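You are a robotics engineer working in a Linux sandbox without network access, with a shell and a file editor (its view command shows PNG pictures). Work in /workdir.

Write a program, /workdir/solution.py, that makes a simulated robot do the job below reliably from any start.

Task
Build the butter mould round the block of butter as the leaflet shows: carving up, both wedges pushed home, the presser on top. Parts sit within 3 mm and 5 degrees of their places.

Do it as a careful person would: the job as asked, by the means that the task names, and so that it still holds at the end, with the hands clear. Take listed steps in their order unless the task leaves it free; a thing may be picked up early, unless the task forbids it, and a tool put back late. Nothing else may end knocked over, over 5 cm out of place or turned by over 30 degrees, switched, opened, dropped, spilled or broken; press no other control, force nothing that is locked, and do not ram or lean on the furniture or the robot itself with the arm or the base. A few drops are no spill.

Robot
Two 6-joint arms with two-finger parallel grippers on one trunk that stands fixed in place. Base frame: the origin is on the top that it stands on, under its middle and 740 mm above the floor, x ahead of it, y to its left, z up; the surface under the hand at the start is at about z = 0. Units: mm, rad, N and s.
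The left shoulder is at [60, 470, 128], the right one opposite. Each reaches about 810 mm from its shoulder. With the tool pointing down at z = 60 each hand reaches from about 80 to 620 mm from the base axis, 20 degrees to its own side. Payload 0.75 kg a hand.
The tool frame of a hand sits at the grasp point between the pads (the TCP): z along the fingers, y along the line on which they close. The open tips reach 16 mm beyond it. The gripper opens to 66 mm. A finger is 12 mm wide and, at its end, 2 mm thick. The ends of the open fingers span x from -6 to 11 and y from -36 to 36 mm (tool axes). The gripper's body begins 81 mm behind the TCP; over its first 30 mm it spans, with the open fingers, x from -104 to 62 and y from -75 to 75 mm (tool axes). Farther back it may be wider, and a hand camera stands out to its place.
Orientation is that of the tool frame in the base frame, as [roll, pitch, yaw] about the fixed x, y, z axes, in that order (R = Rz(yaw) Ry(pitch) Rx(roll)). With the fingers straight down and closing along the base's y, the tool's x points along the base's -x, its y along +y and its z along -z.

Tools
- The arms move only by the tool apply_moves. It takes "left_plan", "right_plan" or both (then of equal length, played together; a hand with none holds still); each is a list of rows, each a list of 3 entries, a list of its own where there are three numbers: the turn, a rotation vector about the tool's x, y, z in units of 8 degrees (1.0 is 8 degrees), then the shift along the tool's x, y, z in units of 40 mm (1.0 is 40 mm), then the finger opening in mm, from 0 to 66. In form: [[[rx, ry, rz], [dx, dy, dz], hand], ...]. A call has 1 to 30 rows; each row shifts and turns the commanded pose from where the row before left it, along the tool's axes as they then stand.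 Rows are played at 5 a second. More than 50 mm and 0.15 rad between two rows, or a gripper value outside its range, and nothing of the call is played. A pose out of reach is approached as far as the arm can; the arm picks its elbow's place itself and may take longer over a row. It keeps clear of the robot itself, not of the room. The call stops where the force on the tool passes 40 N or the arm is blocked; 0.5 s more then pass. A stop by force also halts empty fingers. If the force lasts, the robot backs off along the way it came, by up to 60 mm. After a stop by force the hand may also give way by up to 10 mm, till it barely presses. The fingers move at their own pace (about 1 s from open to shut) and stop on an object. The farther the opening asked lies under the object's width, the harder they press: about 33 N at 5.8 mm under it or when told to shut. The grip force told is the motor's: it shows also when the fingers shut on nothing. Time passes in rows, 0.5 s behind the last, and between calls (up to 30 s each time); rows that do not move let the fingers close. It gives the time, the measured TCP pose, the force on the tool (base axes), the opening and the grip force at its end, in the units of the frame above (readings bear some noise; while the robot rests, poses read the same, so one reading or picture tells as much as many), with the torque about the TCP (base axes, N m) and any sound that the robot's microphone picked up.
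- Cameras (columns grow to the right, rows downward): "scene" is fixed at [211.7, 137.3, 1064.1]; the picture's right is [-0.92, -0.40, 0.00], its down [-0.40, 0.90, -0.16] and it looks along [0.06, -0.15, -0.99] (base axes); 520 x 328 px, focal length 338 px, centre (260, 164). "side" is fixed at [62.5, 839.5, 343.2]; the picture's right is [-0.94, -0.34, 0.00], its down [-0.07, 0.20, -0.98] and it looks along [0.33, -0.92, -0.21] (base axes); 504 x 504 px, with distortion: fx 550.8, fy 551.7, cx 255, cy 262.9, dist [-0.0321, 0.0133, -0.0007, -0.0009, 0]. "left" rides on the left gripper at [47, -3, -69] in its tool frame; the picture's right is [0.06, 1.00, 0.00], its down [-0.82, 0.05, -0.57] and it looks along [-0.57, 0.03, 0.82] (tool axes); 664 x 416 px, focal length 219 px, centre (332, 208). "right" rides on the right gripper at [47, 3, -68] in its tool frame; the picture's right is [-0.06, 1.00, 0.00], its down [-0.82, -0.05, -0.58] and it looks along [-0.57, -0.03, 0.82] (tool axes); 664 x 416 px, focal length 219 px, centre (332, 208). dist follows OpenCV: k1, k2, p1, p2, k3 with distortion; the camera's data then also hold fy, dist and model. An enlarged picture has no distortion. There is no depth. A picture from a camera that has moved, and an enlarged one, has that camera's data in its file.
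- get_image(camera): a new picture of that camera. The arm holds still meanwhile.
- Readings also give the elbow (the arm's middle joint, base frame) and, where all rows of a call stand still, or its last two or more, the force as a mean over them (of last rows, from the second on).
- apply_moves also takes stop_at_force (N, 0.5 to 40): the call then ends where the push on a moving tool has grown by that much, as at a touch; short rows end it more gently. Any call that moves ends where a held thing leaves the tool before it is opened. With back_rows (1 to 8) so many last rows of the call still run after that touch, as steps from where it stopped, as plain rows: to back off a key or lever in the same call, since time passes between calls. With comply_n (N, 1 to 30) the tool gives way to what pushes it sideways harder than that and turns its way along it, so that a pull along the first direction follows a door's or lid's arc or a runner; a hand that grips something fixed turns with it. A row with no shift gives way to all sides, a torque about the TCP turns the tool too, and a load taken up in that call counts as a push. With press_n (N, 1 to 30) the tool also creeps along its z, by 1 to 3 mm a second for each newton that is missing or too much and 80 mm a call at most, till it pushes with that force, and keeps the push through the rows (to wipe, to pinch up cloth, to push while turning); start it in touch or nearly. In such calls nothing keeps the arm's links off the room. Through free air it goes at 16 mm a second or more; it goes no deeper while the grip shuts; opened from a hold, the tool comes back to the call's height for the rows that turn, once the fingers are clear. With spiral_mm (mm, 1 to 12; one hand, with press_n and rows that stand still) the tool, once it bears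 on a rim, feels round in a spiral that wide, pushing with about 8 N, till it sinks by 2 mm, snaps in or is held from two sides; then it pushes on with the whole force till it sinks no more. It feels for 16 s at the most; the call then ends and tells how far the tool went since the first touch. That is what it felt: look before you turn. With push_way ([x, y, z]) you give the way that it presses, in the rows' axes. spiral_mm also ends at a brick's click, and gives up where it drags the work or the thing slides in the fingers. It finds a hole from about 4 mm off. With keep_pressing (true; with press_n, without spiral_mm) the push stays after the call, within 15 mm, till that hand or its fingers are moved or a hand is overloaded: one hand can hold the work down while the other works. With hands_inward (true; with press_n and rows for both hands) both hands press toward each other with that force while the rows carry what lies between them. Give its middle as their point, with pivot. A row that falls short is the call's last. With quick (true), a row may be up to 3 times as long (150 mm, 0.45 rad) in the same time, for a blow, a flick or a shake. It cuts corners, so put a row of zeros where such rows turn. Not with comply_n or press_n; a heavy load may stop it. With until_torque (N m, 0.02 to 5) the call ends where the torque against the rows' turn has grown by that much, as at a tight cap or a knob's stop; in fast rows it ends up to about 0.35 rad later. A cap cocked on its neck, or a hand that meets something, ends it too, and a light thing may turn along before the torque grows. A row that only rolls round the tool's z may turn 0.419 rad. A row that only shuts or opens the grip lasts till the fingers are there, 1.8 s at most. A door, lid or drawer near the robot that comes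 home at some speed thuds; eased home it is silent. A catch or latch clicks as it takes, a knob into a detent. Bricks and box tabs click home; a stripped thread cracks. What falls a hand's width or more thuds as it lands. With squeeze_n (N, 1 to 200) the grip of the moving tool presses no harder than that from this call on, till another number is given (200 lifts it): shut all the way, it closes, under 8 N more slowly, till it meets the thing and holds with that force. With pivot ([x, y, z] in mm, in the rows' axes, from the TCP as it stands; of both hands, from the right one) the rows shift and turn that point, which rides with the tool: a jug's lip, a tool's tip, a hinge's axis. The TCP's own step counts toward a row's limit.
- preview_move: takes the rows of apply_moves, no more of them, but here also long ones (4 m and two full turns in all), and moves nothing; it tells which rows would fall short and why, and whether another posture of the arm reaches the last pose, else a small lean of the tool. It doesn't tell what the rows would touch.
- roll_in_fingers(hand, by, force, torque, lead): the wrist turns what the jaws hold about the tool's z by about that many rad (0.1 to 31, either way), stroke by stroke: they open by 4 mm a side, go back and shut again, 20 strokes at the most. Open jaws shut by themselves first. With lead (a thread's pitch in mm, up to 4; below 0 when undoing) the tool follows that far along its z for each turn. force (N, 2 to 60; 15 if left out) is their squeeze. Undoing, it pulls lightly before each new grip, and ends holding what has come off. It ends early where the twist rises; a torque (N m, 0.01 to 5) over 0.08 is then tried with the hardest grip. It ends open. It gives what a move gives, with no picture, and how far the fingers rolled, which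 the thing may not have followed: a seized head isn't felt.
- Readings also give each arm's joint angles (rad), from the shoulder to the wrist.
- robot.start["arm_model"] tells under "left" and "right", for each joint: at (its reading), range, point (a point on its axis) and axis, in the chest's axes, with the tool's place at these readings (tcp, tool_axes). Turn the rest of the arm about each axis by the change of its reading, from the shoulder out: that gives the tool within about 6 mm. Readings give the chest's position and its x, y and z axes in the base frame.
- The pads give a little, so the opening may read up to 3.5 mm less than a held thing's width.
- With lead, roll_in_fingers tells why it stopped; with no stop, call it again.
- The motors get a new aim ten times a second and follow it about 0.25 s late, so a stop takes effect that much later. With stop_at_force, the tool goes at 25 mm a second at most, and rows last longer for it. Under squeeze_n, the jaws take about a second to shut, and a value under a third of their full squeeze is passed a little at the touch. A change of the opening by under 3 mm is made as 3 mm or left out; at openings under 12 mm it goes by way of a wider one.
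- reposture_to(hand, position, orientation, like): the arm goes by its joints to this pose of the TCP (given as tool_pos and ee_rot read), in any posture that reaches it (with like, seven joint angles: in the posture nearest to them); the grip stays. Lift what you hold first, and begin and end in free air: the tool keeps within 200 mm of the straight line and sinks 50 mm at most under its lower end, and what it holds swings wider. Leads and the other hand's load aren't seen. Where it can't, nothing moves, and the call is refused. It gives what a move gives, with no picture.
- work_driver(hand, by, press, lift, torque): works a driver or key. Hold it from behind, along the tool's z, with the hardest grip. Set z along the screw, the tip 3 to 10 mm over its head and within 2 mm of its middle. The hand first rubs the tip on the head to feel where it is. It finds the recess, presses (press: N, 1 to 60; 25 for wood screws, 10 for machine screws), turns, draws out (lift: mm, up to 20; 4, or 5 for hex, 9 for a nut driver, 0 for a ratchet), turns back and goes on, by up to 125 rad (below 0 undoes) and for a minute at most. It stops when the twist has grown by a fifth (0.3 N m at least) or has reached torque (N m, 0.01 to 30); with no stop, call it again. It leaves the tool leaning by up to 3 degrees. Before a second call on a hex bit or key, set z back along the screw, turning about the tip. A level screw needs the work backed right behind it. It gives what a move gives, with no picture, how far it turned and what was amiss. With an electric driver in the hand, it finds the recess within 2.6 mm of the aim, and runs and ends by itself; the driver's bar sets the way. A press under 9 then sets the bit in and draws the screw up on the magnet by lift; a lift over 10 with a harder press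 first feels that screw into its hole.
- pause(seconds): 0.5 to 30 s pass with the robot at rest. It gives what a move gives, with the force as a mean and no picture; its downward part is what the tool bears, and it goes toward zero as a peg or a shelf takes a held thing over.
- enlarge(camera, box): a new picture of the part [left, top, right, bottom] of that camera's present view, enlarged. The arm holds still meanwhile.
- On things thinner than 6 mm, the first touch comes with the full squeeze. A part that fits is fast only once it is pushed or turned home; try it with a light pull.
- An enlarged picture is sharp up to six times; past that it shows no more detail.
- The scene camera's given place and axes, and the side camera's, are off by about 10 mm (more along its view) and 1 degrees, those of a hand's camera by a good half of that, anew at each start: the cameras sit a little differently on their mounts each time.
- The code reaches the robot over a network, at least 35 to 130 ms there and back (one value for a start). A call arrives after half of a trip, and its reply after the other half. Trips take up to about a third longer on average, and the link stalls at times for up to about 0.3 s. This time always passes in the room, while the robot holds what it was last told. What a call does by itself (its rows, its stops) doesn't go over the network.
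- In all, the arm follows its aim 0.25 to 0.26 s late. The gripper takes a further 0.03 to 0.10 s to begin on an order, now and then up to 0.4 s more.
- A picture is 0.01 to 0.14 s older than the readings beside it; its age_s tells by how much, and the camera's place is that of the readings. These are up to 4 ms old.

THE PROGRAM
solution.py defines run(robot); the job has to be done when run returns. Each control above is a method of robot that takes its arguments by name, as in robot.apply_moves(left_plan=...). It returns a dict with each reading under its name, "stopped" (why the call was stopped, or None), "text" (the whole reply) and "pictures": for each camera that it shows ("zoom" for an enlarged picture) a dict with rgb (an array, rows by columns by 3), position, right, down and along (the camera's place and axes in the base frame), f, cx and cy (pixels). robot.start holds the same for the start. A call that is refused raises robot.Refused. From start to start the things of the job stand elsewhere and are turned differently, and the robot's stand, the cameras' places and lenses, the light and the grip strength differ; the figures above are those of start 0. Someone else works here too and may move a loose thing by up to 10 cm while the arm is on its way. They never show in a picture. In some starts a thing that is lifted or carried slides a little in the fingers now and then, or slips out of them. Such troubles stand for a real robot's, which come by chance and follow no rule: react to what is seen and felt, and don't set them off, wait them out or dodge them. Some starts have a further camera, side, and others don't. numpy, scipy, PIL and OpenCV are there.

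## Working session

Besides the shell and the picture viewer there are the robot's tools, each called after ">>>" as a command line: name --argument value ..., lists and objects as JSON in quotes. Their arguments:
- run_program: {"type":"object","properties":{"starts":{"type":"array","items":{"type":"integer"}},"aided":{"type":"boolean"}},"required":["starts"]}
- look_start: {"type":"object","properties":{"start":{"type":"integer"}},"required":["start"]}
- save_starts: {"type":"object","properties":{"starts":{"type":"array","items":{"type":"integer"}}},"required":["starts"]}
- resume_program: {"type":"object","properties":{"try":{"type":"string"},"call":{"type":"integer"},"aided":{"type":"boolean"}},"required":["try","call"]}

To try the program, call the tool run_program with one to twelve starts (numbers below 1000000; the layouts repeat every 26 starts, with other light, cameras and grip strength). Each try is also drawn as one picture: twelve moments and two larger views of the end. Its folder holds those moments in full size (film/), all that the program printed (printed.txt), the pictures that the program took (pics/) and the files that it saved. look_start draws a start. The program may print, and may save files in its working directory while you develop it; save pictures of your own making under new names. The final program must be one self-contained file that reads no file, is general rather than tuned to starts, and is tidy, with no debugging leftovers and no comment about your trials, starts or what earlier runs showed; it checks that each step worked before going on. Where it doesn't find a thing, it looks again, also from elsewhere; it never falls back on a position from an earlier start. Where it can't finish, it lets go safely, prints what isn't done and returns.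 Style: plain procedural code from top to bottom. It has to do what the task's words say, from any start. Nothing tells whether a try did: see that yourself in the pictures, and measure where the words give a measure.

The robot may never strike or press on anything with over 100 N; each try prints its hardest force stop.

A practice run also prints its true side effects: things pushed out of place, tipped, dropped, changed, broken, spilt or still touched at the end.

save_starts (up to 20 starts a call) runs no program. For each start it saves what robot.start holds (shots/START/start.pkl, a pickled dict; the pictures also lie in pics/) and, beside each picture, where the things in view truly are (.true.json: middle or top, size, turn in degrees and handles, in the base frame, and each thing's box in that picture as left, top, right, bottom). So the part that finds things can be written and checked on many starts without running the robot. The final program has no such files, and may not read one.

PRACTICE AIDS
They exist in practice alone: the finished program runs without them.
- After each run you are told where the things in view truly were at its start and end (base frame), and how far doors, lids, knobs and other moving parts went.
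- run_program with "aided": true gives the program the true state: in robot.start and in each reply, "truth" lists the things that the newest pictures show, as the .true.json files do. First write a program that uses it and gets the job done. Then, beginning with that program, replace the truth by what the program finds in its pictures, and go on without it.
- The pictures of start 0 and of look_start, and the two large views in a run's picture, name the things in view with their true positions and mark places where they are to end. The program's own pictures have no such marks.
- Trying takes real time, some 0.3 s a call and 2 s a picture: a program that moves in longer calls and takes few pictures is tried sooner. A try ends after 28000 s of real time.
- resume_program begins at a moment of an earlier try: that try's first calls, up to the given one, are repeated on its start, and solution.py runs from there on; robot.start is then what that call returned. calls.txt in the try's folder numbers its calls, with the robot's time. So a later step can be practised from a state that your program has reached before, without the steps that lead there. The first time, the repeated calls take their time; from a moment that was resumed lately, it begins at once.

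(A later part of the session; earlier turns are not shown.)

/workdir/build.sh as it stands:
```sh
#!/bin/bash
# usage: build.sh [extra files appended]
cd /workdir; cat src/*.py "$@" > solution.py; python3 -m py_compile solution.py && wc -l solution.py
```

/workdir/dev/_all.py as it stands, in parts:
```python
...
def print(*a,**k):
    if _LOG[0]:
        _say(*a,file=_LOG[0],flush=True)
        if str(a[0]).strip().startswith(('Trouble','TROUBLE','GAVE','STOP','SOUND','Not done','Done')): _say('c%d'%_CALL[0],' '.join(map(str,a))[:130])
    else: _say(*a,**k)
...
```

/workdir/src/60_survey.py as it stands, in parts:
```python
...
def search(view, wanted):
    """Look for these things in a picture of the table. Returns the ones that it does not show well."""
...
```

View /workdir/m.png

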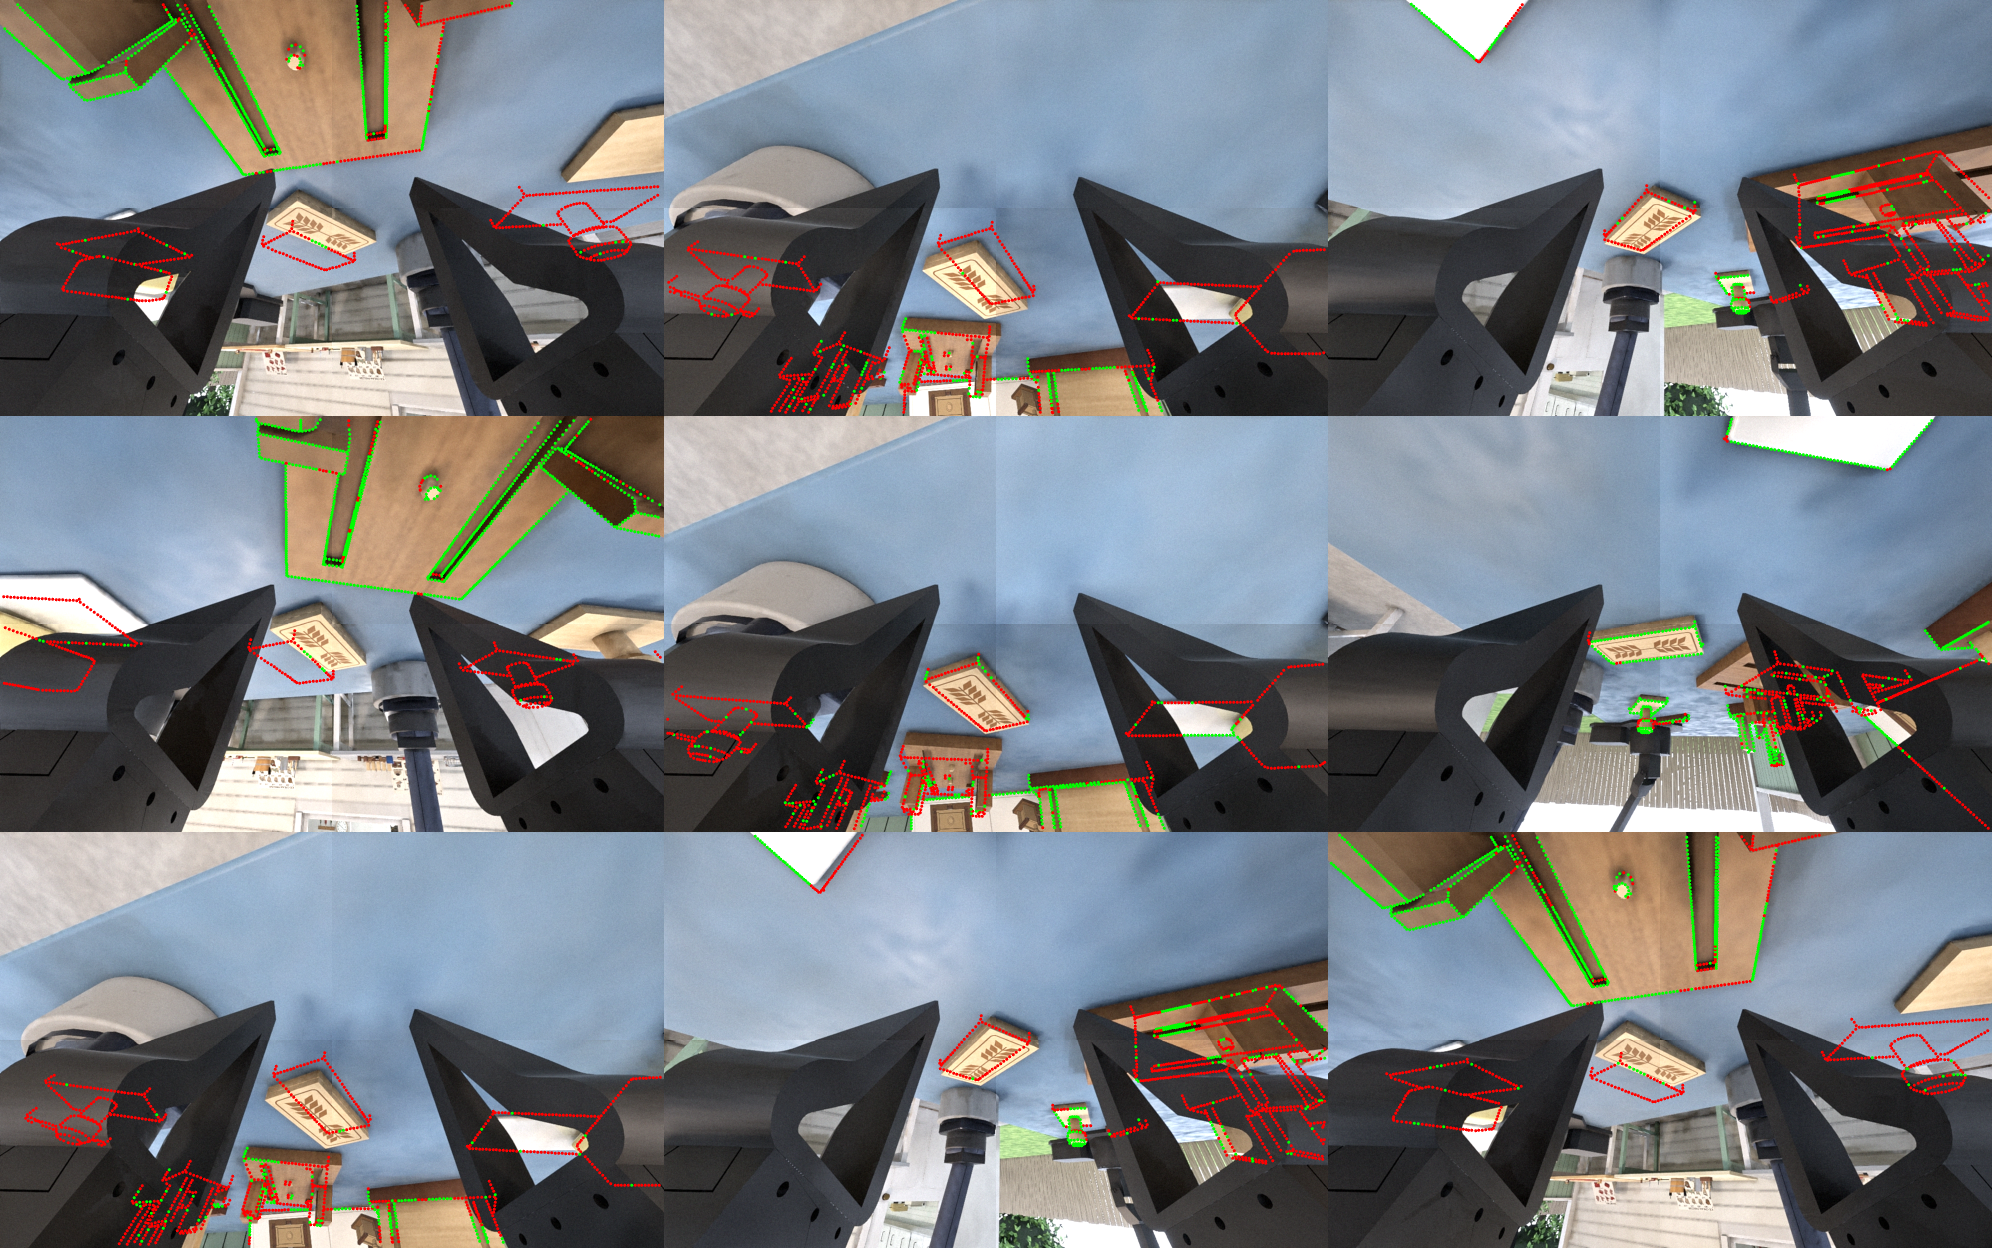

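```bash
cd /workdir; python3 - <<'E'
import glob,re,collections,os
runs=[d for d in sorted(glob.glob('runs/0*')) if d[5:8] in('023','033','037','040','044','045','048','051','056','059')]
print(len(runs))
c=collections.Counter()
for d in runs:
    f=d+'/log.txt' if os.path.exists(d+'/log.txt') else d+'/printed.txt'
    L=open(f).read().split('\n')
    seen=set()
    for i,l in enumerate(L):
        m=re.search(r'the (.*) slipped out',l)
        if m and 'Trouble' in l:
            loc=next((x for x in L[i:i+12] if x.startswith('LOCATE')),'')
            la=next((x for x in L[i:i+4] if x.startswith('LOSTAT')),'')
            if m[1]!='butter': print(d[5:],'|',re.sub(r'\|.*?\]',']',la)[7:80],'|',re.sub(r'TRUTH.*','',loc)[-60:])
            c[m[1]]+=1
print(c)
E
```

```text
120
040_start208 | end board 2 [479.7 -213.7 40.1] from [480.7 -212.7 8.0] |  0.95 3 [ 480.  -215.8   54.5] yaw -94 tilt 15 z 7..102 10s 
040_start208 | presser [222.7 -97.4 22.1] from [223.5 -94.7 0.0] | presser 0.88 3 [222.3 -96.8  30.6] yaw 84 tilt 0 z 0..61 6s 
040_start218 | end board 1 [444.7 -113.8 30.1] from [446.2 -112.6 8.0] | rd 1 0.94 3 [ 444.2 -113.4   47.4] yaw 68 tilt 0 z 8..87 9s 
040_start220 | presser [291.5 -128.5 21.8] from [289.3 -129.7 -0.0] | sser 0.85 3 [ 288.9 -126.5   30.5] yaw 30 tilt 0 z 0..61 6s 
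044_start242 | tie bar 2 [197.5 75.9 112.3] from [202.2 71.9 0.0] | e bar 2 0.89 3 [197.4  70.6   8.5] yaw 54 tilt 1 z 0..17 4s 
044_start244 | plate [275.8 44.4 83.4] from [267.9 200.7 0.0] | ate 0.96 3 [273.2  36.1  31. ] yaw -173 tilt 5 z 18..44 15s 
044_start244 | side board 2 [480.5 269.5 31.3] from [483.0 267.7 8.0] | rd 2 0.95 3 [480.8 269.   60.8] yaw -83 tilt 0 z 8..113 11s 
045_start17 |  | 
045_start18 |  | 
045_start21 |  | 
045_start22 |  | 
045_start23 |  | 
045_start24 |  | 
048_start306 | tie bar 1 [204.1 -0.9 109.8] from [187.1 -324.2 0.0] | bar 1 0.74 3 [207.6  -0.6  10.9] yaw -123 tilt 86 z 0..22 4s
048_start306 | presser [94.9 -123.4 22.9] from [96.0 -120.7 0.0] | resser 0.90 3 [  95.  -123.2   30.9] yaw 4 tilt 0 z 1..61 5s
048_start307 | end board 2 [325.7 -247.2 87.2] from [320.8 -246.4 8.0] | ard 2 0.95 3 [ 321.2 -246.6   47.5] yaw 93 tilt 0 z 8..87 9s
051_start312 | end board 1 [425.1 -213.8 39.6] from [428.1 -212.7 8.0] | d 1 0.92 3 [ 426.1 -214.3   54.6] yaw 87 tilt 15 z 7..102 7s
051_start315 | side board 1 [364.7 127.1 65.2] from [420.4 221.4 8.0] | oard 1 0.85 3 [384.8 206.7  25.3] yaw -58 tilt 72 z 1..47 5s
056_start325 | presser [204.6 -261.7 23.7] from [205.4 -259.3 -0.0] | sser 0.92 3 [ 201.2 -262.2   30.3] yaw 150 tilt 0 z 0..60 7s
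059_start336 | plate [132.9 83.5 25.1] from [133.6 83.6 0.0] | 71 plate 0.99 3 [134.7  85.8   7.9] yaw 11 tilt 0 z 0..15 6s
059_start336 | side board 1 [437.4 184.7 41.4] from [437.1 184.2 8.0] | oard 1 0.94 3 [436.3 185.6  60.7] yaw -84 tilt 0 z 8..113 5s
Counter({'presser': 5, 'end board': 4, 'tie bar': 4, 'side board': 4, 'butter': 3, 'plate': 3, 'wedge': 1})
```

```bash
cd /workdir; du -sh runs; df -h . | tail -1
```

```text
17G	runs
/dev/vda        252G   19G   63G  23% /
```

>>> run_program --starts '[345,346,347,348,349,350,351,352,353,354,355,356]'

```text
start 345: the program ran to its end; ended at 875 s after 565 calls; force stops 0; side effects: none; picture: runs/060_start345/film.png
truly, at the start (base frame, mm): butter mould bed middle [365.0, -117.0, 32.0], turned 142.0 degrees; carved wheat plate middle [135.0, 73.0, 8.0], turned 28.0 degrees; block of cold butter middle [188.0, 318.0, 28.0], turned 58.0 degrees; grooved side board middle [376.0, 234.0, 61.0], turned -107.0 degrees; grooved side board middle [426.0, 219.0, 61.0], turned -107.0 degrees; end board middle [426.0, -329.0, 48.0], turned 15.0 degrees; end board middle [476.0, -316.0, 48.0], turned 15.0 degrees; wedge middle [420.0, -436.0, 57.0], turned -75.0 degrees; tie bar middle [185.0, -267.0, 8.0], turned 140.0 degrees; wedge middle [435.0, -496.0, 57.0], turned -75.0 degrees; tie bar middle [494.0, -596.0, 8.0], turned 108.0 degrees; presser middle [216.0, -537.0, 30.0], turned 47.0 degrees; long drying block middle [401.0, 226.0, 12.0], turned -107.0 degrees; short drying block middle [451.0, -323.0, 12.0], turned -75.0 degrees; butter slab middle [232.0, 302.0, 3.0], turned -113.0 degrees; leaflet middle [640.0, -26.0, 133.0], turned -95.0 degrees
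truly, at the end (base frame, mm): butter mould bed middle [366.0, -118.0, 32.0], turned 142.0 degrees; carved wheat plate middle [367.0, -118.0, 26.0], turned 142.0 degrees; block of cold butter middle [367.0, -117.0, 55.0], turned -38.0 degrees; grooved side board middle [344.0, -146.0, 65.0], turned 142.0 degrees; grooved side board middle [388.0, -90.0, 65.0], turned -38.0 degrees; end board middle [315.0, -78.0, 58.0], turned -38.0 degrees; end board middle [418.0, -158.0, 58.0], turned 142.0 degrees; wedge middle [397.0, -81.0, 67.0], turned -38.0 degrees; tie bar middle [429.0, -167.0, 105.0], turned 142.0 degrees; wedge middle [337.0, -156.0, 67.0], turned -38.0 degrees; tie bar middle [303.0, -68.0, 105.0], turned 142.0 degrees; presser middle [367.0, -117.0, 107.0], turned 142.0 degrees; butter slab middle [232.0, 302.0, 3.0], turned -113.0 degrees; wedge block middle [425.0, -466.0, 18.0], turned -75.0 degrees; short drying block middle [450.0, -323.0, 12.0], turned -75.0 degrees; long drying block middle [399.0, 227.0, 12.0], turned -106.0 degrees
c565 Done: the mould is built.
real 1029 s, cpu 119 s seated 11 looks 86

start 346: the program ran to its end; ended at 989 s after 619 calls; force stops 0; side effects: none; picture: runs/060_start346/film.png
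truly, at the start (base frame, mm): butter mould bed middle [352.0, 12.0, 32.0], turned 90.0 degrees; carved wheat plate middle [280.0, 217.0, 8.0], turned -79.0 degrees; block of cold butter middle [297.0, 485.0, 28.0], turned -42.0 degrees; grooved side board middle [389.0, 265.0, 61.0], turned -79.0 degrees; grooved side board middle [440.0, 275.0, 61.0], turned -79.0 degrees; end board middle [351.0, -170.0, 48.0], turned -3.0 degrees; end board middle [403.0, -172.0, 48.0], turned -3.0 degrees; wedge middle [348.0, -342.0, 57.0], turned -123.0 degrees; tie bar middle [199.0, 72.0, 8.0], turned -25.0 degrees; wedge middle [315.0, -394.0, 57.0], turned -123.0 degrees; tie bar middle [464.0, -241.0, 8.0], turned -17.0 degrees; presser middle [117.0, -103.0, 30.0], turned 30.0 degrees; long drying block middle [414.0, 270.0, 12.0], turned -79.0 degrees; short drying block middle [377.0, -171.0, 12.0], turned -93.0 degrees; wedge block middle [332.0, -368.0, 18.0], turned -123.0 degrees; leaflet middle [647.0, -84.0, 133.0], turned -88.0 degrees
truly, at the end (base frame, mm): butter mould bed middle [353.0, 12.0, 32.0], turned 90.0 degrees; carved wheat plate middle [353.0, 13.0, 26.0], turned 90.0 degrees; block of cold butter middle [355.0, 13.0, 55.0], turned 90.0 degrees; grooved side board middle [389.0, 12.0, 65.0], turned -90.0 degrees; grooved side board middle [317.0, 13.0, 65.0], turned 90.0 degrees; end board middle [352.0, -52.0, 58.0], turned 90.0 degrees; end board middle [353.0, 78.0, 58.0], turned 90.0 degrees; wedge middle [401.0, 13.0, 67.0], turned -90.0 degrees; tie bar middle [352.0, 93.0, 105.0], turned 90.0 degrees; wedge middle [305.0, 14.0, 67.0], turned 90.0 degrees; tie bar middle [352.0, -69.0, 105.0], turned 90.0 degrees; presser middle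 [353.0, 13.0, 107.0], turned -90.0 degrees; butter slab middle [262.0, 451.0, 3.0], turned -118.0 degrees; wedge block middle [329.0, -368.0, 18.0], turned -123.0 degrees; long drying block middle [413.0, 270.0, 12.0], turned -79.0 degrees
c518 Trouble: the tie bar is not where it was
c619 Done: the mould is built.
real 1186 s, cpu 172 s seated 11 looks 90

start 347: the program ran to its end; ended at 993 s after 688 calls; force stops 0; side effects: none; picture: runs/060_start347/film.png
truly, at the start (base frame, mm): butter mould bed middle [387.0, -50.0, 32.0], turned -1.0 degrees; carved wheat plate middle [150.0, 98.0, 8.0], turned -144.0 degrees; block of cold butter middle [208.0, 402.0, 26.0], turned 101.0 degrees; grooved side board middle [415.0, 191.0, 61.0], turned -98.0 degrees; grooved side board middle [466.0, 184.0, 61.0], turned -98.0 degrees; end board middle [497.0, -188.0, 48.0], turned -26.0 degrees; end board middle [544.0, -210.0, 48.0], turned -26.0 degrees; wedge middle [436.0, -326.0, 57.0], turned -91.0 degrees; tie bar middle [102.0, -298.0, 8.0], turned 88.0 degrees; wedge middle [435.0, -388.0, 57.0], turned -91.0 degrees; tie bar middle [258.0, -204.0, 8.0], turned 154.0 degrees; presser middle [348.0, -205.0, 30.0], turned -78.0 degrees; wedge block middle [436.0, -357.0, 18.0], turned -91.0 degrees; long drying block middle [440.0, 188.0, 12.0], turned -98.0 degrees; leaflet middle [616.0, 107.0, 133.0], turned -91.0 degrees; short drying block middle [521.0, -199.0, 12.0], turned -116.0 degrees
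truly, at the end (base frame, mm): butter mould bed middle [388.0, -50.0, 32.0], turned -2.0 degrees; carved wheat plate middle [388.0, -49.0, 26.0], turned 178.0 degrees; block of cold butter middle [388.0, -49.0, 55.0], turned -2.0 degrees; grooved side board middle [387.0, -85.0, 65.0], turned 178.0 degrees; grooved side board middle [389.0, -14.0, 65.0], turned -1.0 degrees; end board middle [453.0, -51.0, 58.0], turned -1.0 degrees; end board middle [323.0, -48.0, 58.0], turned -2.0 degrees; wedge middle [390.0, -2.0, 67.0], turned -1.0 degrees; tie bar middle [308.0, -47.0, 105.0], turned 178.0 degrees; wedge middle [387.0, -98.0, 67.0], turned 178.0 degrees; tie bar middle [469.0, -52.0, 105.0], turned 178.0 degrees; presser middle [389.0, -50.0, 107.0], turned -2.0 degrees; butter slab middle [167.0, 309.0, 3.0], turned -96.0 degrees; wedge block middle [433.0, -360.0, 18.0], turned -92.0 degrees
c688 Done: the mould is built.
real 1170 s, cpu 134 s seated 11 looks 102

start 348: the program ran to its end; ended at 960 s after 620 calls; force stops 0; side effects: none; picture: runs/060_start348/film.png
truly, at the start (base frame, mm): butter mould bed middle [269.0, 44.0, 32.0], turned -7.0 degrees; carved wheat plate middle [263.0, 202.0, 8.0], turned -21.0 degrees; block of cold butter middle [237.0, 425.0, 28.0], turned -87.0 degrees; grooved side board middle [427.0, 263.0, 61.0], turned -83.0 degrees; grooved side board middle [478.0, 269.0, 61.0], turned -83.0 degrees; end board middle [441.0, -111.0, 48.0], turned -23.0 degrees; end board middle [489.0, -131.0, 48.0], turned -23.0 degrees; wedge middle [341.0, -217.0, 57.0], turned -93.0 degrees; tie bar middle [103.0, -186.0, 8.0], turned -67.0 degrees; wedge middle [338.0, -279.0, 57.0], turned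 -93.0 degrees; tie bar middle [191.0, -335.0, 8.0], turned -92.0 degrees; presser middle [231.0, -86.0, 30.0], turned 9.0 degrees; wedge block middle [339.0, -248.0, 18.0], turned -93.0 degrees; short drying block middle [465.0, -121.0, 12.0], turned -113.0 degrees; long drying block middle [452.0, 266.0, 12.0], turned -83.0 degrees; leaflet middle [644.0, 39.0, 133.0], turned -88.0 degrees
truly, at the end (base frame, mm): butter mould bed middle [269.0, 46.0, 32.0], turned -7.0 degrees; carved wheat plate middle [269.0, 46.0, 26.0], turned 173.0 degrees; block of cold butter middle [269.0, 47.0, 55.0], turned 173.0 degrees; grooved side board middle [264.0, 11.0, 65.0], turned 173.0 degrees; grooved side board middle [273.0, 82.0, 65.0], turned -7.0 degrees; end board middle [333.0, 38.0, 58.0], turned -7.0 degrees; end board middle [204.0, 55.0, 58.0], turned -7.0 degrees; wedge middle [276.0, 94.0, 67.0], turned -7.0 degrees; tie bar middle [188.0, 56.0, 105.0], turned -7.0 degrees; wedge middle [262.0, -1.0, 67.0], turned -7.0 degrees; tie bar middle [348.0, 36.0, 105.0], turned 173.0 degrees; presser middle [267.0, 46.0, 107.0], turned -7.0 degrees; butter slab middle [271.0, 417.0, 3.0], turned -68.0 degrees; wedge block middle [338.0, -251.0, 18.0], turned -93.0 degrees; long drying block middle [451.0, 266.0, 12.0], turned -83.0 degrees
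c620 Done: the mould is built.
real 1141 s, cpu 132 s seated 11 looks 99

start 349: the program ran to its end; ended at 918 s after 551 calls; force stops 0; side effects: none; picture: runs/060_start349/film.png
truly, at the start (base frame, mm): butter mould bed middle [294.0, 84.0, 32.0], turned 56.0 degrees; carved wheat plate middle [281.0, 315.0, 8.0], turned -147.0 degrees; block of cold butter middle [231.0, 438.0, 28.0], turned 175.0 degrees; grooved side board middle [397.0, 393.0, 61.0], turned -95.0 degrees; grooved side board middle [449.0, 388.0, 61.0], turned -95.0 degrees; end board middle [327.0, -107.0, 48.0], turned -28.0 degrees; end board middle [373.0, -132.0, 48.0], turned -28.0 degrees; wedge middle [303.0, -286.0, 57.0], turned -73.0 degrees; tie bar middle [200.0, -412.0, 8.0], turned 154.0 degrees; wedge middle [322.0, -345.0, 57.0], turned -73.0 degrees; tie bar middle [395.0, -325.0, 8.0], turned 11.0 degrees; presser middle [113.0, -233.0, 30.0], turned 118.0 degrees; wedge block middle [313.0, -315.0, 18.0], turned -73.0 degrees; short drying block middle [350.0, -120.0, 12.0], turned -118.0 degrees; leaflet middle [632.0, 44.0, 133.0], turned -99.0 degrees; long drying block middle [423.0, 390.0, 12.0], turned -95.0 degrees
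truly, at the end (base frame, mm): butter mould bed middle [294.0, 85.0, 32.0], turned 56.0 degrees; carved wheat plate middle [294.0, 85.0, 26.0], turned -124.0 degrees; block of cold butter middle [294.0, 86.0, 55.0], turned -124.0 degrees; grooved side board middle [265.0, 106.0, 65.0], turned 56.0 degrees; grooved side board middle [324.0, 66.0, 65.0], turned -124.0 degrees; end board middle [331.0, 140.0, 58.0], turned 56.0 degrees; end board middle [258.0, 32.0, 58.0], turned 56.0 degrees; wedge middle [254.0, 111.0, 67.0], turned -124.0 degrees; tie bar middle [250.0, 19.0, 105.0], turned 57.0 degrees; wedge middle [333.0, 58.0, 67.0], turned -124.0 degrees; tie bar middle [340.0, 153.0, 105.0], turned -124.0 degrees; presser middle [295.0, 86.0, 107.0], turned 56.0 degrees; butter slab middle [261.0, 478.0, 3.0], turned -63.0 degrees; wedge block middle [310.0, -316.0, 18.0], turned -72.0 degrees; long drying block middle [420.0, 391.0, 12.0], turned -95.0 degrees
c551 Done: the mould is built.
real 1155 s, cpu 185 s seated 11 looks 89

start 350: the program ran to its end; ended at 872 s after 556 calls; force stops 0; side effects: none; picture: runs/060_start350/film.png
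truly, at the start (base frame, mm): butter mould bed middle [392.0, 65.0, 32.0], turned 158.0 degrees; carved wheat plate middle [163.0, 267.0, 8.0], turned -145.0 degrees; block of cold butter middle [251.0, 543.0, 27.0], turned 106.0 degrees; grooved side board middle [428.0, 356.0, 61.0], turned -89.0 degrees; grooved side board middle [480.0, 357.0, 61.0], turned -89.0 degrees; end board middle [425.0, -125.0, 48.0], turned -7.0 degrees; end board middle [476.0, -131.0, 48.0], turned -7.0 degrees; wedge middle [484.0, -250.0, 57.0], turned -56.0 degrees; tie bar middle [183.0, 5.0, 8.0], turned -159.0 degrees; wedge middle [519.0, -302.0, 57.0], turned -56.0 degrees; tie bar middle [104.0, -233.0, 8.0], turned -19.0 degrees; presser middle [290.0, -136.0, 30.0], turned -150.0 degrees; long drying block middle [454.0, 357.0, 12.0], turned -89.0 degrees; leaflet middle [653.0, 86.0, 133.0], turned -92.0 degrees; butter slab middle [291.0, 453.0, 3.0], turned -87.0 degrees; short drying block middle [451.0, -128.0, 12.0], turned -97.0 degrees
truly, at the end (base frame, mm): butter mould bed middle [393.0, 64.0, 32.0], turned 158.0 degrees; carved wheat plate middle [394.0, 64.0, 26.0], turned -22.0 degrees; block of cold butter middle [394.0, 64.0, 55.0], turned 158.0 degrees; grooved side board middle [406.0, 98.0, 65.0], turned -22.0 degrees; grooved side board middle [380.0, 31.0, 65.0], turned 158.0 degrees; end board middle [454.0, 40.0, 58.0], turned -22.0 degrees; end board middle [333.0, 89.0, 58.0], turned -22.0 degrees; wedge middle [411.0, 109.0, 67.0], turned 158.0 degrees; tie bar middle [318.0, 94.0, 105.0], turned -22.0 degrees; wedge middle [375.0, 20.0, 67.0], turned -22.0 degrees; tie bar middle [468.0, 35.0, 105.0], turned 159.0 degrees; presser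 middle [392.0, 64.0, 107.0], turned 158.0 degrees; butter slab middle [291.0, 453.0, 3.0], turned -87.0 degrees; long drying block middle [453.0, 357.0, 12.0], turned -89.0 degrees
c556 Done: the mould is built.
real 1021 s, cpu 119 s seated 11 looks 89

start 351: the program ran to its end; ended at 979 s after 699 calls; force stops 0; side effects: none; picture: runs/060_start351/film.png
truly, at the start (base frame, mm): butter mould bed middle [382.0, -30.0, 32.0], turned -74.0 degrees; carved wheat plate middle [121.0, 41.0, 8.0], turned 82.0 degrees; block of cold butter middle [71.0, 295.0, 22.0], turned 59.0 degrees; grooved side board middle [396.0, 254.0, 61.0], turned -94.0 degrees; grooved side board middle [448.0, 251.0, 61.0], turned -94.0 degrees; end board middle [386.0, -241.0, 48.0], turned 5.0 degrees; end board middle [437.0, -236.0, 48.0], turned 5.0 degrees; wedge middle [541.0, -363.0, 57.0], turned -95.0 degrees; tie bar middle [257.0, -499.0, 8.0], turned 39.0 degrees; wedge middle [536.0, -425.0, 57.0], turned -95.0 degrees; tie bar middle [223.0, -112.0, 8.0], turned 40.0 degrees; presser middle [202.0, -257.0, 30.0], turned 149.0 degrees; short drying block middle [411.0, -238.0, 12.0], turned -85.0 degrees; long drying block middle [422.0, 252.0, 12.0], turned -94.0 degrees; leaflet middle [606.0, -94.0, 133.0], turned -85.0 degrees; butter slab middle [270.0, 320.0, 3.0], turned -90.0 degrees
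truly, at the end (base frame, mm): butter mould bed middle [384.0, -31.0, 32.0], turned -74.0 degrees; carved wheat plate middle [384.0, -30.0, 26.0], turned -74.0 degrees; block of cold butter middle [384.0, -31.0, 55.0], turned -74.0 degrees; grooved side board middle [349.0, -41.0, 65.0], turned 106.0 degrees; grooved side board middle [418.0, -21.0, 65.0], turned -74.0 degrees; end board middle [402.0, -94.0, 58.0], turned -74.0 degrees; end board middle [365.0, 32.0, 58.0], turned 106.0 degrees; wedge middle [429.0, -16.0, 67.0], turned -74.0 degrees; tie bar middle [406.0, -108.0, 105.0], turned 106.0 degrees; wedge middle [337.0, -43.0, 67.0], turned -74.0 degrees; tie bar middle [361.0, 45.0, 105.0], turned 106.0 degrees; presser middle [384.0, -32.0, 107.0], turned 106.0 degrees; butter slab middle [270.0, 320.0, 3.0], turned -90.0 degrees; long drying block middle [420.0, 253.0, 12.0], turned -94.0 degrees; short drying block middle [411.0, -239.0, 12.0], turned -85.0 degrees
c574 Trouble: the presser is not where it was
c699 Done: the mould is built.
real 1116 s, cpu 129 s seated 11 looks 103

start 352: the program ran to its end; ended at 1027 s after 639 calls; force stops 0; side effects: none; picture: runs/060_start352/film.png
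truly, at the start (base frame, mm): butter mould bed middle [407.0, -8.0, 32.0], turned 61.0 degrees; carved wheat plate middle [213.0, 84.0, 8.0], turned -22.0 degrees; block of cold butter middle [186.0, 340.0, 28.0], turned 123.0 degrees; grooved side board middle [358.0, 241.0, 61.0], turned -95.0 degrees; grooved side board middle [410.0, 237.0, 61.0], turned -95.0 degrees; end board middle [294.0, -260.0, 48.0], turned 16.0 degrees; end board middle [344.0, -246.0, 48.0], turned 16.0 degrees; wedge middle [435.0, -382.0, 57.0], turned -113.0 degrees; tie bar middle [181.0, -318.0, 8.0], turned 62.0 degrees; wedge middle [410.0, -439.0, 57.0], turned -113.0 degrees; tie bar middle [224.0, -418.0, 8.0], turned -163.0 degrees; presser middle [197.0, -118.0, 30.0], turned -79.0 degrees; long drying block middle [384.0, 239.0, 12.0], turned -95.0 degrees; short drying block middle [319.0, -253.0, 12.0], turned -74.0 degrees; wedge block middle [422.0, -410.0, 18.0], turned -113.0 degrees; butter slab middle [223.0, 343.0, 3.0], turned -83.0 degrees
truly, at the end (base frame, mm): butter mould bed middle [408.0, -9.0, 32.0], turned 61.0 degrees; carved wheat plate middle [408.0, -10.0, 26.0], turned 61.0 degrees; block of cold butter middle [408.0, -9.0, 55.0], turned -119.0 degrees; grooved side board middle [440.0, -26.0, 65.0], turned -119.0 degrees; grooved side board middle [377.0, 9.0, 65.0], turned 61.0 degrees; end board middle [441.0, 48.0, 58.0], turned -119.0 degrees; end board middle [377.0, -66.0, 58.0], turned -119.0 degrees; wedge middle [450.0, -33.0, 67.0], turned 61.0 degrees; tie bar middle [448.0, 62.0, 105.0], turned -119.0 degrees; wedge middle [366.0, 14.0, 67.0], turned -119.0 degrees; tie bar middle [369.0, -79.0, 105.0], turned -119.0 degrees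; presser middle [409.0, -9.0, 107.0], turned -119.0 degrees; butter slab middle [223.0, 343.0, 3.0], turned -83.0 degrees; wedge block middle [420.0, -411.0, 18.0], turned -115.0 degrees; short drying block middle [318.0, -255.0, 12.0], turned -74.0 degrees; long drying block middle [381.0, 240.0, 12.0], turned -95.0 degrees
c476 Trouble: the tie bar is not where it was
c639 Done: the mould is built.
real 1203 s, cpu 148 s seated 11 looks 99

start 353: the program ran to its end; ended at 1145 s after 741 calls; force stops 0; side effects: none; picture: runs/060_start353/film.png
truly, at the start (base frame, mm): butter mould bed middle [333.0, -169.0, 32.0], turned 0.0 degrees; carved wheat plate middle [127.0, -13.0, 8.0], turned -11.0 degrees; block of cold butter middle [115.0, 273.0, 22.0], turned -101.0 degrees; grooved side board middle [348.0, 73.0, 61.0], turned -114.0 degrees; grooved side board middle [395.0, 51.0, 61.0], turned -114.0 degrees; end board middle [382.0, -322.0, 48.0], turned 5.0 degrees; end board middle [434.0, -317.0, 48.0], turned 5.0 degrees; wedge middle [380.0, -418.0, 57.0], turned -90.0 degrees; tie bar middle [307.0, -471.0, 8.0], turned 161.0 degrees; wedge middle [380.0, -480.0, 57.0], turned -90.0 degrees; tie bar middle [204.0, -568.0, 8.0], turned -69.0 degrees; presser middle [271.0, -305.0, 30.0], turned -7.0 degrees; butter slab middle [270.0, 270.0, 3.0], turned -90.0 degrees; short drying block middle [408.0, -320.0, 12.0], turned -85.0 degrees; wedge block middle [380.0, -449.0, 18.0], turned -90.0 degrees; leaflet middle [587.0, -172.0, 133.0], turned -91.0 degrees
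truly, at the end (base frame, mm): butter mould bed middle [333.0, -169.0, 32.0], turned 0.0 degrees; carved wheat plate middle [334.0, -168.0, 26.0], turned 0.0 degrees; block of cold butter middle [333.0, -168.0, 55.0], turned -180.0 degrees; grooved side board middle [333.0, -133.0, 65.0], turned 0.0 degrees; grooved side board middle [333.0, -205.0, 65.0], turned 180.0 degrees; end board middle [398.0, -169.0, 58.0], turned 0.0 degrees; end board middle [268.0, -168.0, 58.0], turned -1.0 degrees; wedge middle [333.0, -121.0, 67.0], turned 0.0 degrees; tie bar middle [252.0, -168.0, 105.0], turned 0.0 degrees; wedge middle [332.0, -217.0, 67.0], turned 180.0 degrees; tie bar middle [414.0, -168.0, 105.0], turned 180.0 degrees; presser middle [333.0, -167.0, 107.0], turned 0.0 degrees; wedge block middle [378.0, -449.0, 18.0], turned -90.0 degrees; butter slab middle [270.0, 270.0, 3.0], turned -90.0 degrees; short drying block middle [406.0, -320.0, 12.0], turned -85.0 degrees
c84 Trouble: the butter and the mould do not look as expected
c159 Trouble: the butter does not sit right
c489 Trouble: the wedge does not sit right
c741 Done: the mould is built.
real 1375 s, cpu 201 s seated 11 looks 111

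start 354: the program ran to its end; ended at 893 s after 562 calls; force stops 0; side effects: none; picture: runs/060_start354/film.png
truly, at the start (base frame, mm): butter mould bed middle [404.0, 37.0, 32.0], turned -13.0 degrees; carved wheat plate middle [221.0, 30.0, 8.0], turned 105.0 degrees; block of cold butter middle [229.0, 332.0, 28.0], turned -34.0 degrees; grooved side board middle [418.0, 253.0, 61.0], turned -83.0 degrees; grooved side board middle [470.0, 259.0, 61.0], turned -83.0 degrees; end board middle [270.0, -174.0, 48.0], turned -30.0 degrees; end board middle [315.0, -200.0, 48.0], turned -30.0 degrees; wedge middle [431.0, -376.0, 57.0], turned -103.0 degrees; tie bar middle [361.0, -340.0, 8.0], turned -179.0 degrees; wedge middle [417.0, -437.0, 57.0], turned -103.0 degrees; tie bar middle [233.0, -282.0, 8.0], turned -95.0 degrees; presser middle [211.0, -404.0, 30.0], turned -29.0 degrees; short drying block middle [293.0, -187.0, 12.0], turned -120.0 degrees; long drying block middle [444.0, 256.0, 12.0], turned -83.0 degrees; butter slab middle [267.0, 299.0, 3.0], turned -106.0 degrees; leaflet middle [642.0, 18.0, 133.0], turned -89.0 degrees
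truly, at the end (base frame, mm): butter mould bed middle [404.0, 38.0, 32.0], turned -13.0 degrees; carved wheat plate middle [404.0, 38.0, 26.0], turned -13.0 degrees; block of cold butter middle [404.0, 38.0, 55.0], turned 167.0 degrees; grooved side board middle [396.0, 3.0, 65.0], turned 167.0 degrees; grooved side board middle [413.0, 73.0, 65.0], turned -14.0 degrees; end board middle [341.0, 53.0, 58.0], turned -14.0 degrees; end board middle [468.0, 23.0, 58.0], turned 167.0 degrees; wedge middle [415.0, 85.0, 67.0], turned -14.0 degrees; tie bar middle [326.0, 57.0, 105.0], turned -14.0 degrees; wedge middle [394.0, -9.0, 67.0], turned -13.0 degrees; tie bar middle [482.0, 20.0, 105.0], turned -13.0 degrees; presser middle [403.0, 37.0, 107.0], turned 166.0 degrees; butter slab middle [267.0, 299.0, 3.0], turned -106.0 degrees; wedge block middle [421.0, -410.0, 18.0], turned -104.0 degrees; short drying block middle [292.0, -188.0, 12.0], turned -120.0 degrees
c562 Done: the mould is built.
real 1020 s, cpu 113 s seated 11 looks 87

start 355: the program ran to its end; ended at 940 s after 563 calls; force stops 0; side effects: none; picture: runs/060_start355/film.png
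truly, at the start (base frame, mm): butter mould bed middle [294.0, 66.0, 32.0], turned 97.0 degrees; carved wheat plate middle [249.0, 263.0, 8.0], turned -105.0 degrees; block of cold butter middle [102.0, 234.0, 22.0], turned 82.0 degrees; grooved side board middle [419.0, 316.0, 61.0], turned -78.0 degrees; grooved side board middle [470.0, 327.0, 61.0], turned -78.0 degrees; end board middle [409.0, -135.0, 48.0], turned 11.0 degrees; end board middle [460.0, -126.0, 48.0], turned 11.0 degrees; wedge middle [442.0, -276.0, 57.0], turned -96.0 degrees; tie bar middle [78.0, -318.0, 8.0], turned 126.0 degrees; wedge middle [435.0, -337.0, 57.0], turned -96.0 degrees; tie bar middle [335.0, -264.0, 8.0], turned 150.0 degrees; presser middle [211.0, -134.0, 30.0], turned -29.0 degrees; short drying block middle [434.0, -131.0, 12.0], turned -79.0 degrees; wedge block middle [439.0, -306.0, 18.0], turned -96.0 degrees; long drying block middle [445.0, 322.0, 12.0], turned -78.0 degrees; leaflet middle [629.0, 11.0, 133.0], turned -89.0 degrees
truly, at the end (base frame, mm): butter mould bed middle [295.0, 66.0, 32.0], turned 97.0 degrees; carved wheat plate middle [295.0, 66.0, 26.0], turned 97.0 degrees; block of cold butter middle [294.0, 67.0, 55.0], turned 97.0 degrees; grooved side board middle [330.0, 71.0, 65.0], turned -83.0 degrees; grooved side board middle [259.0, 62.0, 65.0], turned 97.0 degrees; end board middle [303.0, 2.0, 58.0], turned -83.0 degrees; end board middle [287.0, 132.0, 58.0], turned 97.0 degrees; wedge middle [247.0, 60.0, 67.0], turned -83.0 degrees; tie bar middle [305.0, -13.0, 105.0], turned -83.0 degrees; wedge middle [342.0, 73.0, 67.0], turned -83.0 degrees; tie bar middle [285.0, 146.0, 105.0], turned 97.0 degrees; presser middle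 [295.0, 66.0, 107.0], turned -83.0 degrees; butter slab middle [270.0, 420.0, 3.0], turned -90.0 degrees; wedge block middle [436.0, -306.0, 18.0], turned -96.0 degrees; long drying block middle [441.0, 322.0, 12.0], turned -77.0 degrees
c563 Done: the mould is built.
real 1202 s, cpu 196 s seated 11 looks 95

start 356: the program ran to its end; ended at 958 s after 620 calls; force stops 0; side effects: none; picture: runs/060_start356/film.png
truly, at the start (base frame, mm): butter mould bed middle [394.0, -98.0, 32.0], turned 136.0 degrees; carved wheat plate middle [138.0, 24.0, 8.0], turned 148.0 degrees; block of cold butter middle [189.0, 319.0, 28.0], turned -166.0 degrees; grooved side board middle [383.0, 177.0, 61.0], turned -81.0 degrees; grooved side board middle [434.0, 186.0, 61.0], turned -81.0 degrees; end board middle [398.0, -335.0, 48.0], turned 2.0 degrees; end board middle [450.0, -334.0, 48.0], turned 2.0 degrees; wedge middle [414.0, -434.0, 57.0], turned -94.0 degrees; tie bar middle [252.0, -542.0, 8.0], turned -162.0 degrees; wedge middle [410.0, -496.0, 57.0], turned -94.0 degrees; tie bar middle [304.0, -301.0, 8.0], turned 172.0 degrees; presser middle [159.0, -311.0, 30.0], turned 28.0 degrees; long drying block middle [408.0, 182.0, 12.0], turned -81.0 degrees; short drying block middle [424.0, -334.0, 12.0], turned -88.0 degrees; wedge block middle [412.0, -465.0, 18.0], turned -94.0 degrees; butter slab middle [191.0, 276.0, 3.0], turned -109.0 degrees
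truly, at the end (base frame, mm): butter mould bed middle [396.0, -99.0, 32.0], turned 135.0 degrees; carved wheat plate middle [396.0, -99.0, 26.0], turned -45.0 degrees; block of cold butter middle [396.0, -98.0, 55.0], turned -44.0 degrees; grooved side board middle [371.0, -124.0, 65.0], turned 135.0 degrees; grooved side board middle [421.0, -73.0, 65.0], turned -45.0 degrees; end board middle [442.0, -144.0, 58.0], turned -45.0 degrees; end board middle [350.0, -53.0, 58.0], turned -44.0 degrees; wedge middle [430.0, -65.0, 67.0], turned -45.0 degrees; tie bar middle [453.0, -154.0, 105.0], turned -44.0 degrees; wedge middle [362.0, -133.0, 67.0], turned -45.0 degrees; tie bar middle [339.0, -42.0, 105.0], turned 136.0 degrees; presser middle [396.0, -98.0, 107.0], turned -45.0 degrees; wedge block middle [409.0, -466.0, 18.0], turned -94.0 degrees; butter slab middle [191.0, 276.0, 3.0], turned -109.0 degrees; short drying block middle [421.0, -335.0, 12.0], turned -88.0 degrees
c620 Done: the mould is built.
real 1122 s, cpu 145 s seated 11 looks 98
```

```bash
cd /workdir; L=runs/060_start353/log.txt; n=$(grep -n "do not look" $L | head -1 | cut -d: -f1); sed -n "$((n-6)),$((n+6))p" $L | cut -c1-250; echo ...; n=$(grep -n "wedge does not" $L | head -1 | cut -d: -f1); sed -n "$((n-9)),$((n+12))p" $L | cut -c1-200
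```

```text
      misfit 1.3 0.3 [0.7 0.3 -0.2|-0.0 -0.1 -0.5]
PLAN c64 butter right 5.8 at[ 6.  0. 33.] z[-0.8 -0.1 -0.6] x[ 0.6 -0.  -0.8] 95s
  look007 c68  0.97 v0.97 r[-0.9 -2.1 -0.3|0.2 -0.1 -0.1] go
  look008 c71  0.95 v0.95 go 1.9+1 1.4+1
  look009 c73  0.81 v0.81 go 1.4+1
  look010 c84 FAILED 0.15 v0.27,0.75 / 0.34 v0.33,0.76 / 0.09 v0.12,0.75 r[0.0 0.0 0.0|-0.0 0.0 0.0] l[0.0 0.0 0.0|0.0 0.0 0.0] g[0.0 0.0 0.0|0.0 0.0 0.0] go 1.3+0 3.2-11
Trouble: the butter and the mould do not look as expected
  look011 c86 FAILED 0.05 v0.05 / 0.13 v0.13 / 0.22 v0.22 / 0.10 v0.10 go
SEARCH scene camera 1 missing [] ('slab', '[270.7 271.9 -0.0|0.0 0.0 -89.5]')
PLAN c113 butter right 0.2 at[ 0.  0. 33.] z[-0. -0. -1.] x[1. 0. 0.] 14s
  look012 c117  0.98 v0.98 r[0.5 0.1 -1.4|0.0 0.1 0.3] go 0.7+1 0.5+2 0.2+1 1.3+1 0.8+2 0.8+2 3.3+5 1.7+4
  look013 c121  0.98 v0.98 go 1.7+1 2.3-2 0.7-0
  look014 c124  0.98 v0.98 go 2.5+1 0.6-0
...
  look065 c456  0.88 v0.95,0.91 go 2.4-1 1.7-2 1.3+1
      misfit 1.7 1.2 [0.9 -1.5 1.0|-0.2 0.2 -0.1]
  look066 c467  0.80 v0.96,0.89 go 1.3+1 1.4+0 1.2+1 1.4+1 1.6+1 2.7-2 1.9-2 1.0-2 1.0-1
      misfit 0.9 0.8 [0.4 0.7 -0.7|0.2 0.4 0.6]
  look067 c479  0.74 v0.94,0.91 go 2.4+3 2.5+1 1.6+0 0.9+2 0.9+2 2.0+2 1.2+0 0.7+2 1.5+2 1.4+3
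      misfit 1.4 0.9 [-0.2 -1.2 -0.9|-0.3 0.1 0.5]
  look068 c484  0.71 v0.89,0.88 / 0.71 v0.89,0.88 go 8.5+17 0.6+1
  look069 c489  0.54 v0.79,0.89 / 0.55 v0.79,0.89 / 0.50 v0.86,0.89 / 0.64 v0.90,0.89 / 0.65 v0.89,0.89 / 0.68 v0.90,0.90 go 1.8-1
      misfit 5.8 5.0 [-1.4 -5.6 4.1|-2.3 1.3 1.2]
Trouble: the wedge does not sit right
PLAN c501 wedge 1 right 0.2 at[-0.  0. 87.] z[-0. -0. -1.] x[-0. -1. -0.] 1s
  look070 c504  0.75 v0.96 r[-0.3 -0.2 -0.1|-0.2 -0.0 -0.0] go
  look071 c508  0.52 v0.89 / 0.52 v0.90 / 0.55 v0.89 / 0.51 v0.88 / 0.52 v0.88 / 0.52 v0.90 / 0.55 v0.89 / 0.51 v0.89 go 1.8+1 2.1-2 1.0-1
  look072 c510  0.67 v0.93 / 0.61 v0.93 / 0.60 v0.92 / 0.61 v0.93 / 0.62 v0.92 / 0.60 v0.93 / 0.60 v0.92 / 0.64 v0.93 go 1.0+2
  look073 c521  0.32 v0.84,0.81 / 0.78 v0.92,0.89 r[-0.2 0.8 -0.4|-0.2 0.0 -0.0] l[-0.8 0.2 -0.4|0.1 -0.0 -0.0] g[-3.2 -0.1 4.3|1.2 -1.9 0.4] go 0.9+1 1.5-1
  look074 c525  0.77 v0.92,0.91 go 3.8-0 0.9-1
      misfit 0.3 2.1 [-0.2 0.0 -2.0|-0.2 -0.2 0.3]
  look075 c535  0.76 v0.93,0.90 go 2.0+1 1.0+2 0.7+1 0.6+2 1.5+1 1.6+2 1.1+0 1.3+1
      misfit 0.7 0.5 [-0.7 -0.2 0.5|-0.2 -0.1 0.0]
  look076 c546  0.72 v0.94,0.87 go 1.2+1 1.4+2 2.3+2 1.1+2 1.8+2 1.5-0 1.1+0 0.9+1 1.0+2
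      misfit 1.2 0.8 [-1.2 0.1 -0.7|0.2 0.3 -0.1]
  look077 c551  0.75 v0.94,0.87 go 3.0+16 1.0+1
```

```bash
cd /workdir; ./build.sh; cp solution.py bak/solution_final_b.py; awk 'length>120{print FILENAME": "FNR": "length}' solution.py; grep -n -i "open(\|pickle\|truth\|imwrite\|debug\|todo\|start [0-9]\|run [0-9]\|trial\|sleep" solution.py; grep -n "print(" solution.py; python3 - <<'E'
import ast,re
src=open('/workdir/solution.py').read(); t=ast.parse(src)
names=[n.name for n in t.body if isinstance(n,(ast.FunctionDef,ast.ClassDef))]
for n in t.body:
    if isinstance(n,ast.Assign):
        names+=[x.id for tg in n.targets for x in ast.walk(tg) if isinstance(x,ast.Name) and isinstance(x.ctx,ast.Store)]
used=[x.id for x in ast.walk(t) if isinstance(x,ast.Name) and isinstance(x.ctx,ast.Load)]
print('unused:',[n for n in names if n not in used])
E
```

```text
2163 solution.py
1153:def footprint(view, name):
1173:    cells, stuff, round_it = footprint(view, name)
2137:        print('Trouble:', trouble)
2163:    print('Not done: ' + ', '.join(steps_left()) if steps_left() else 'Done: the mould is built.')
unused: []
```

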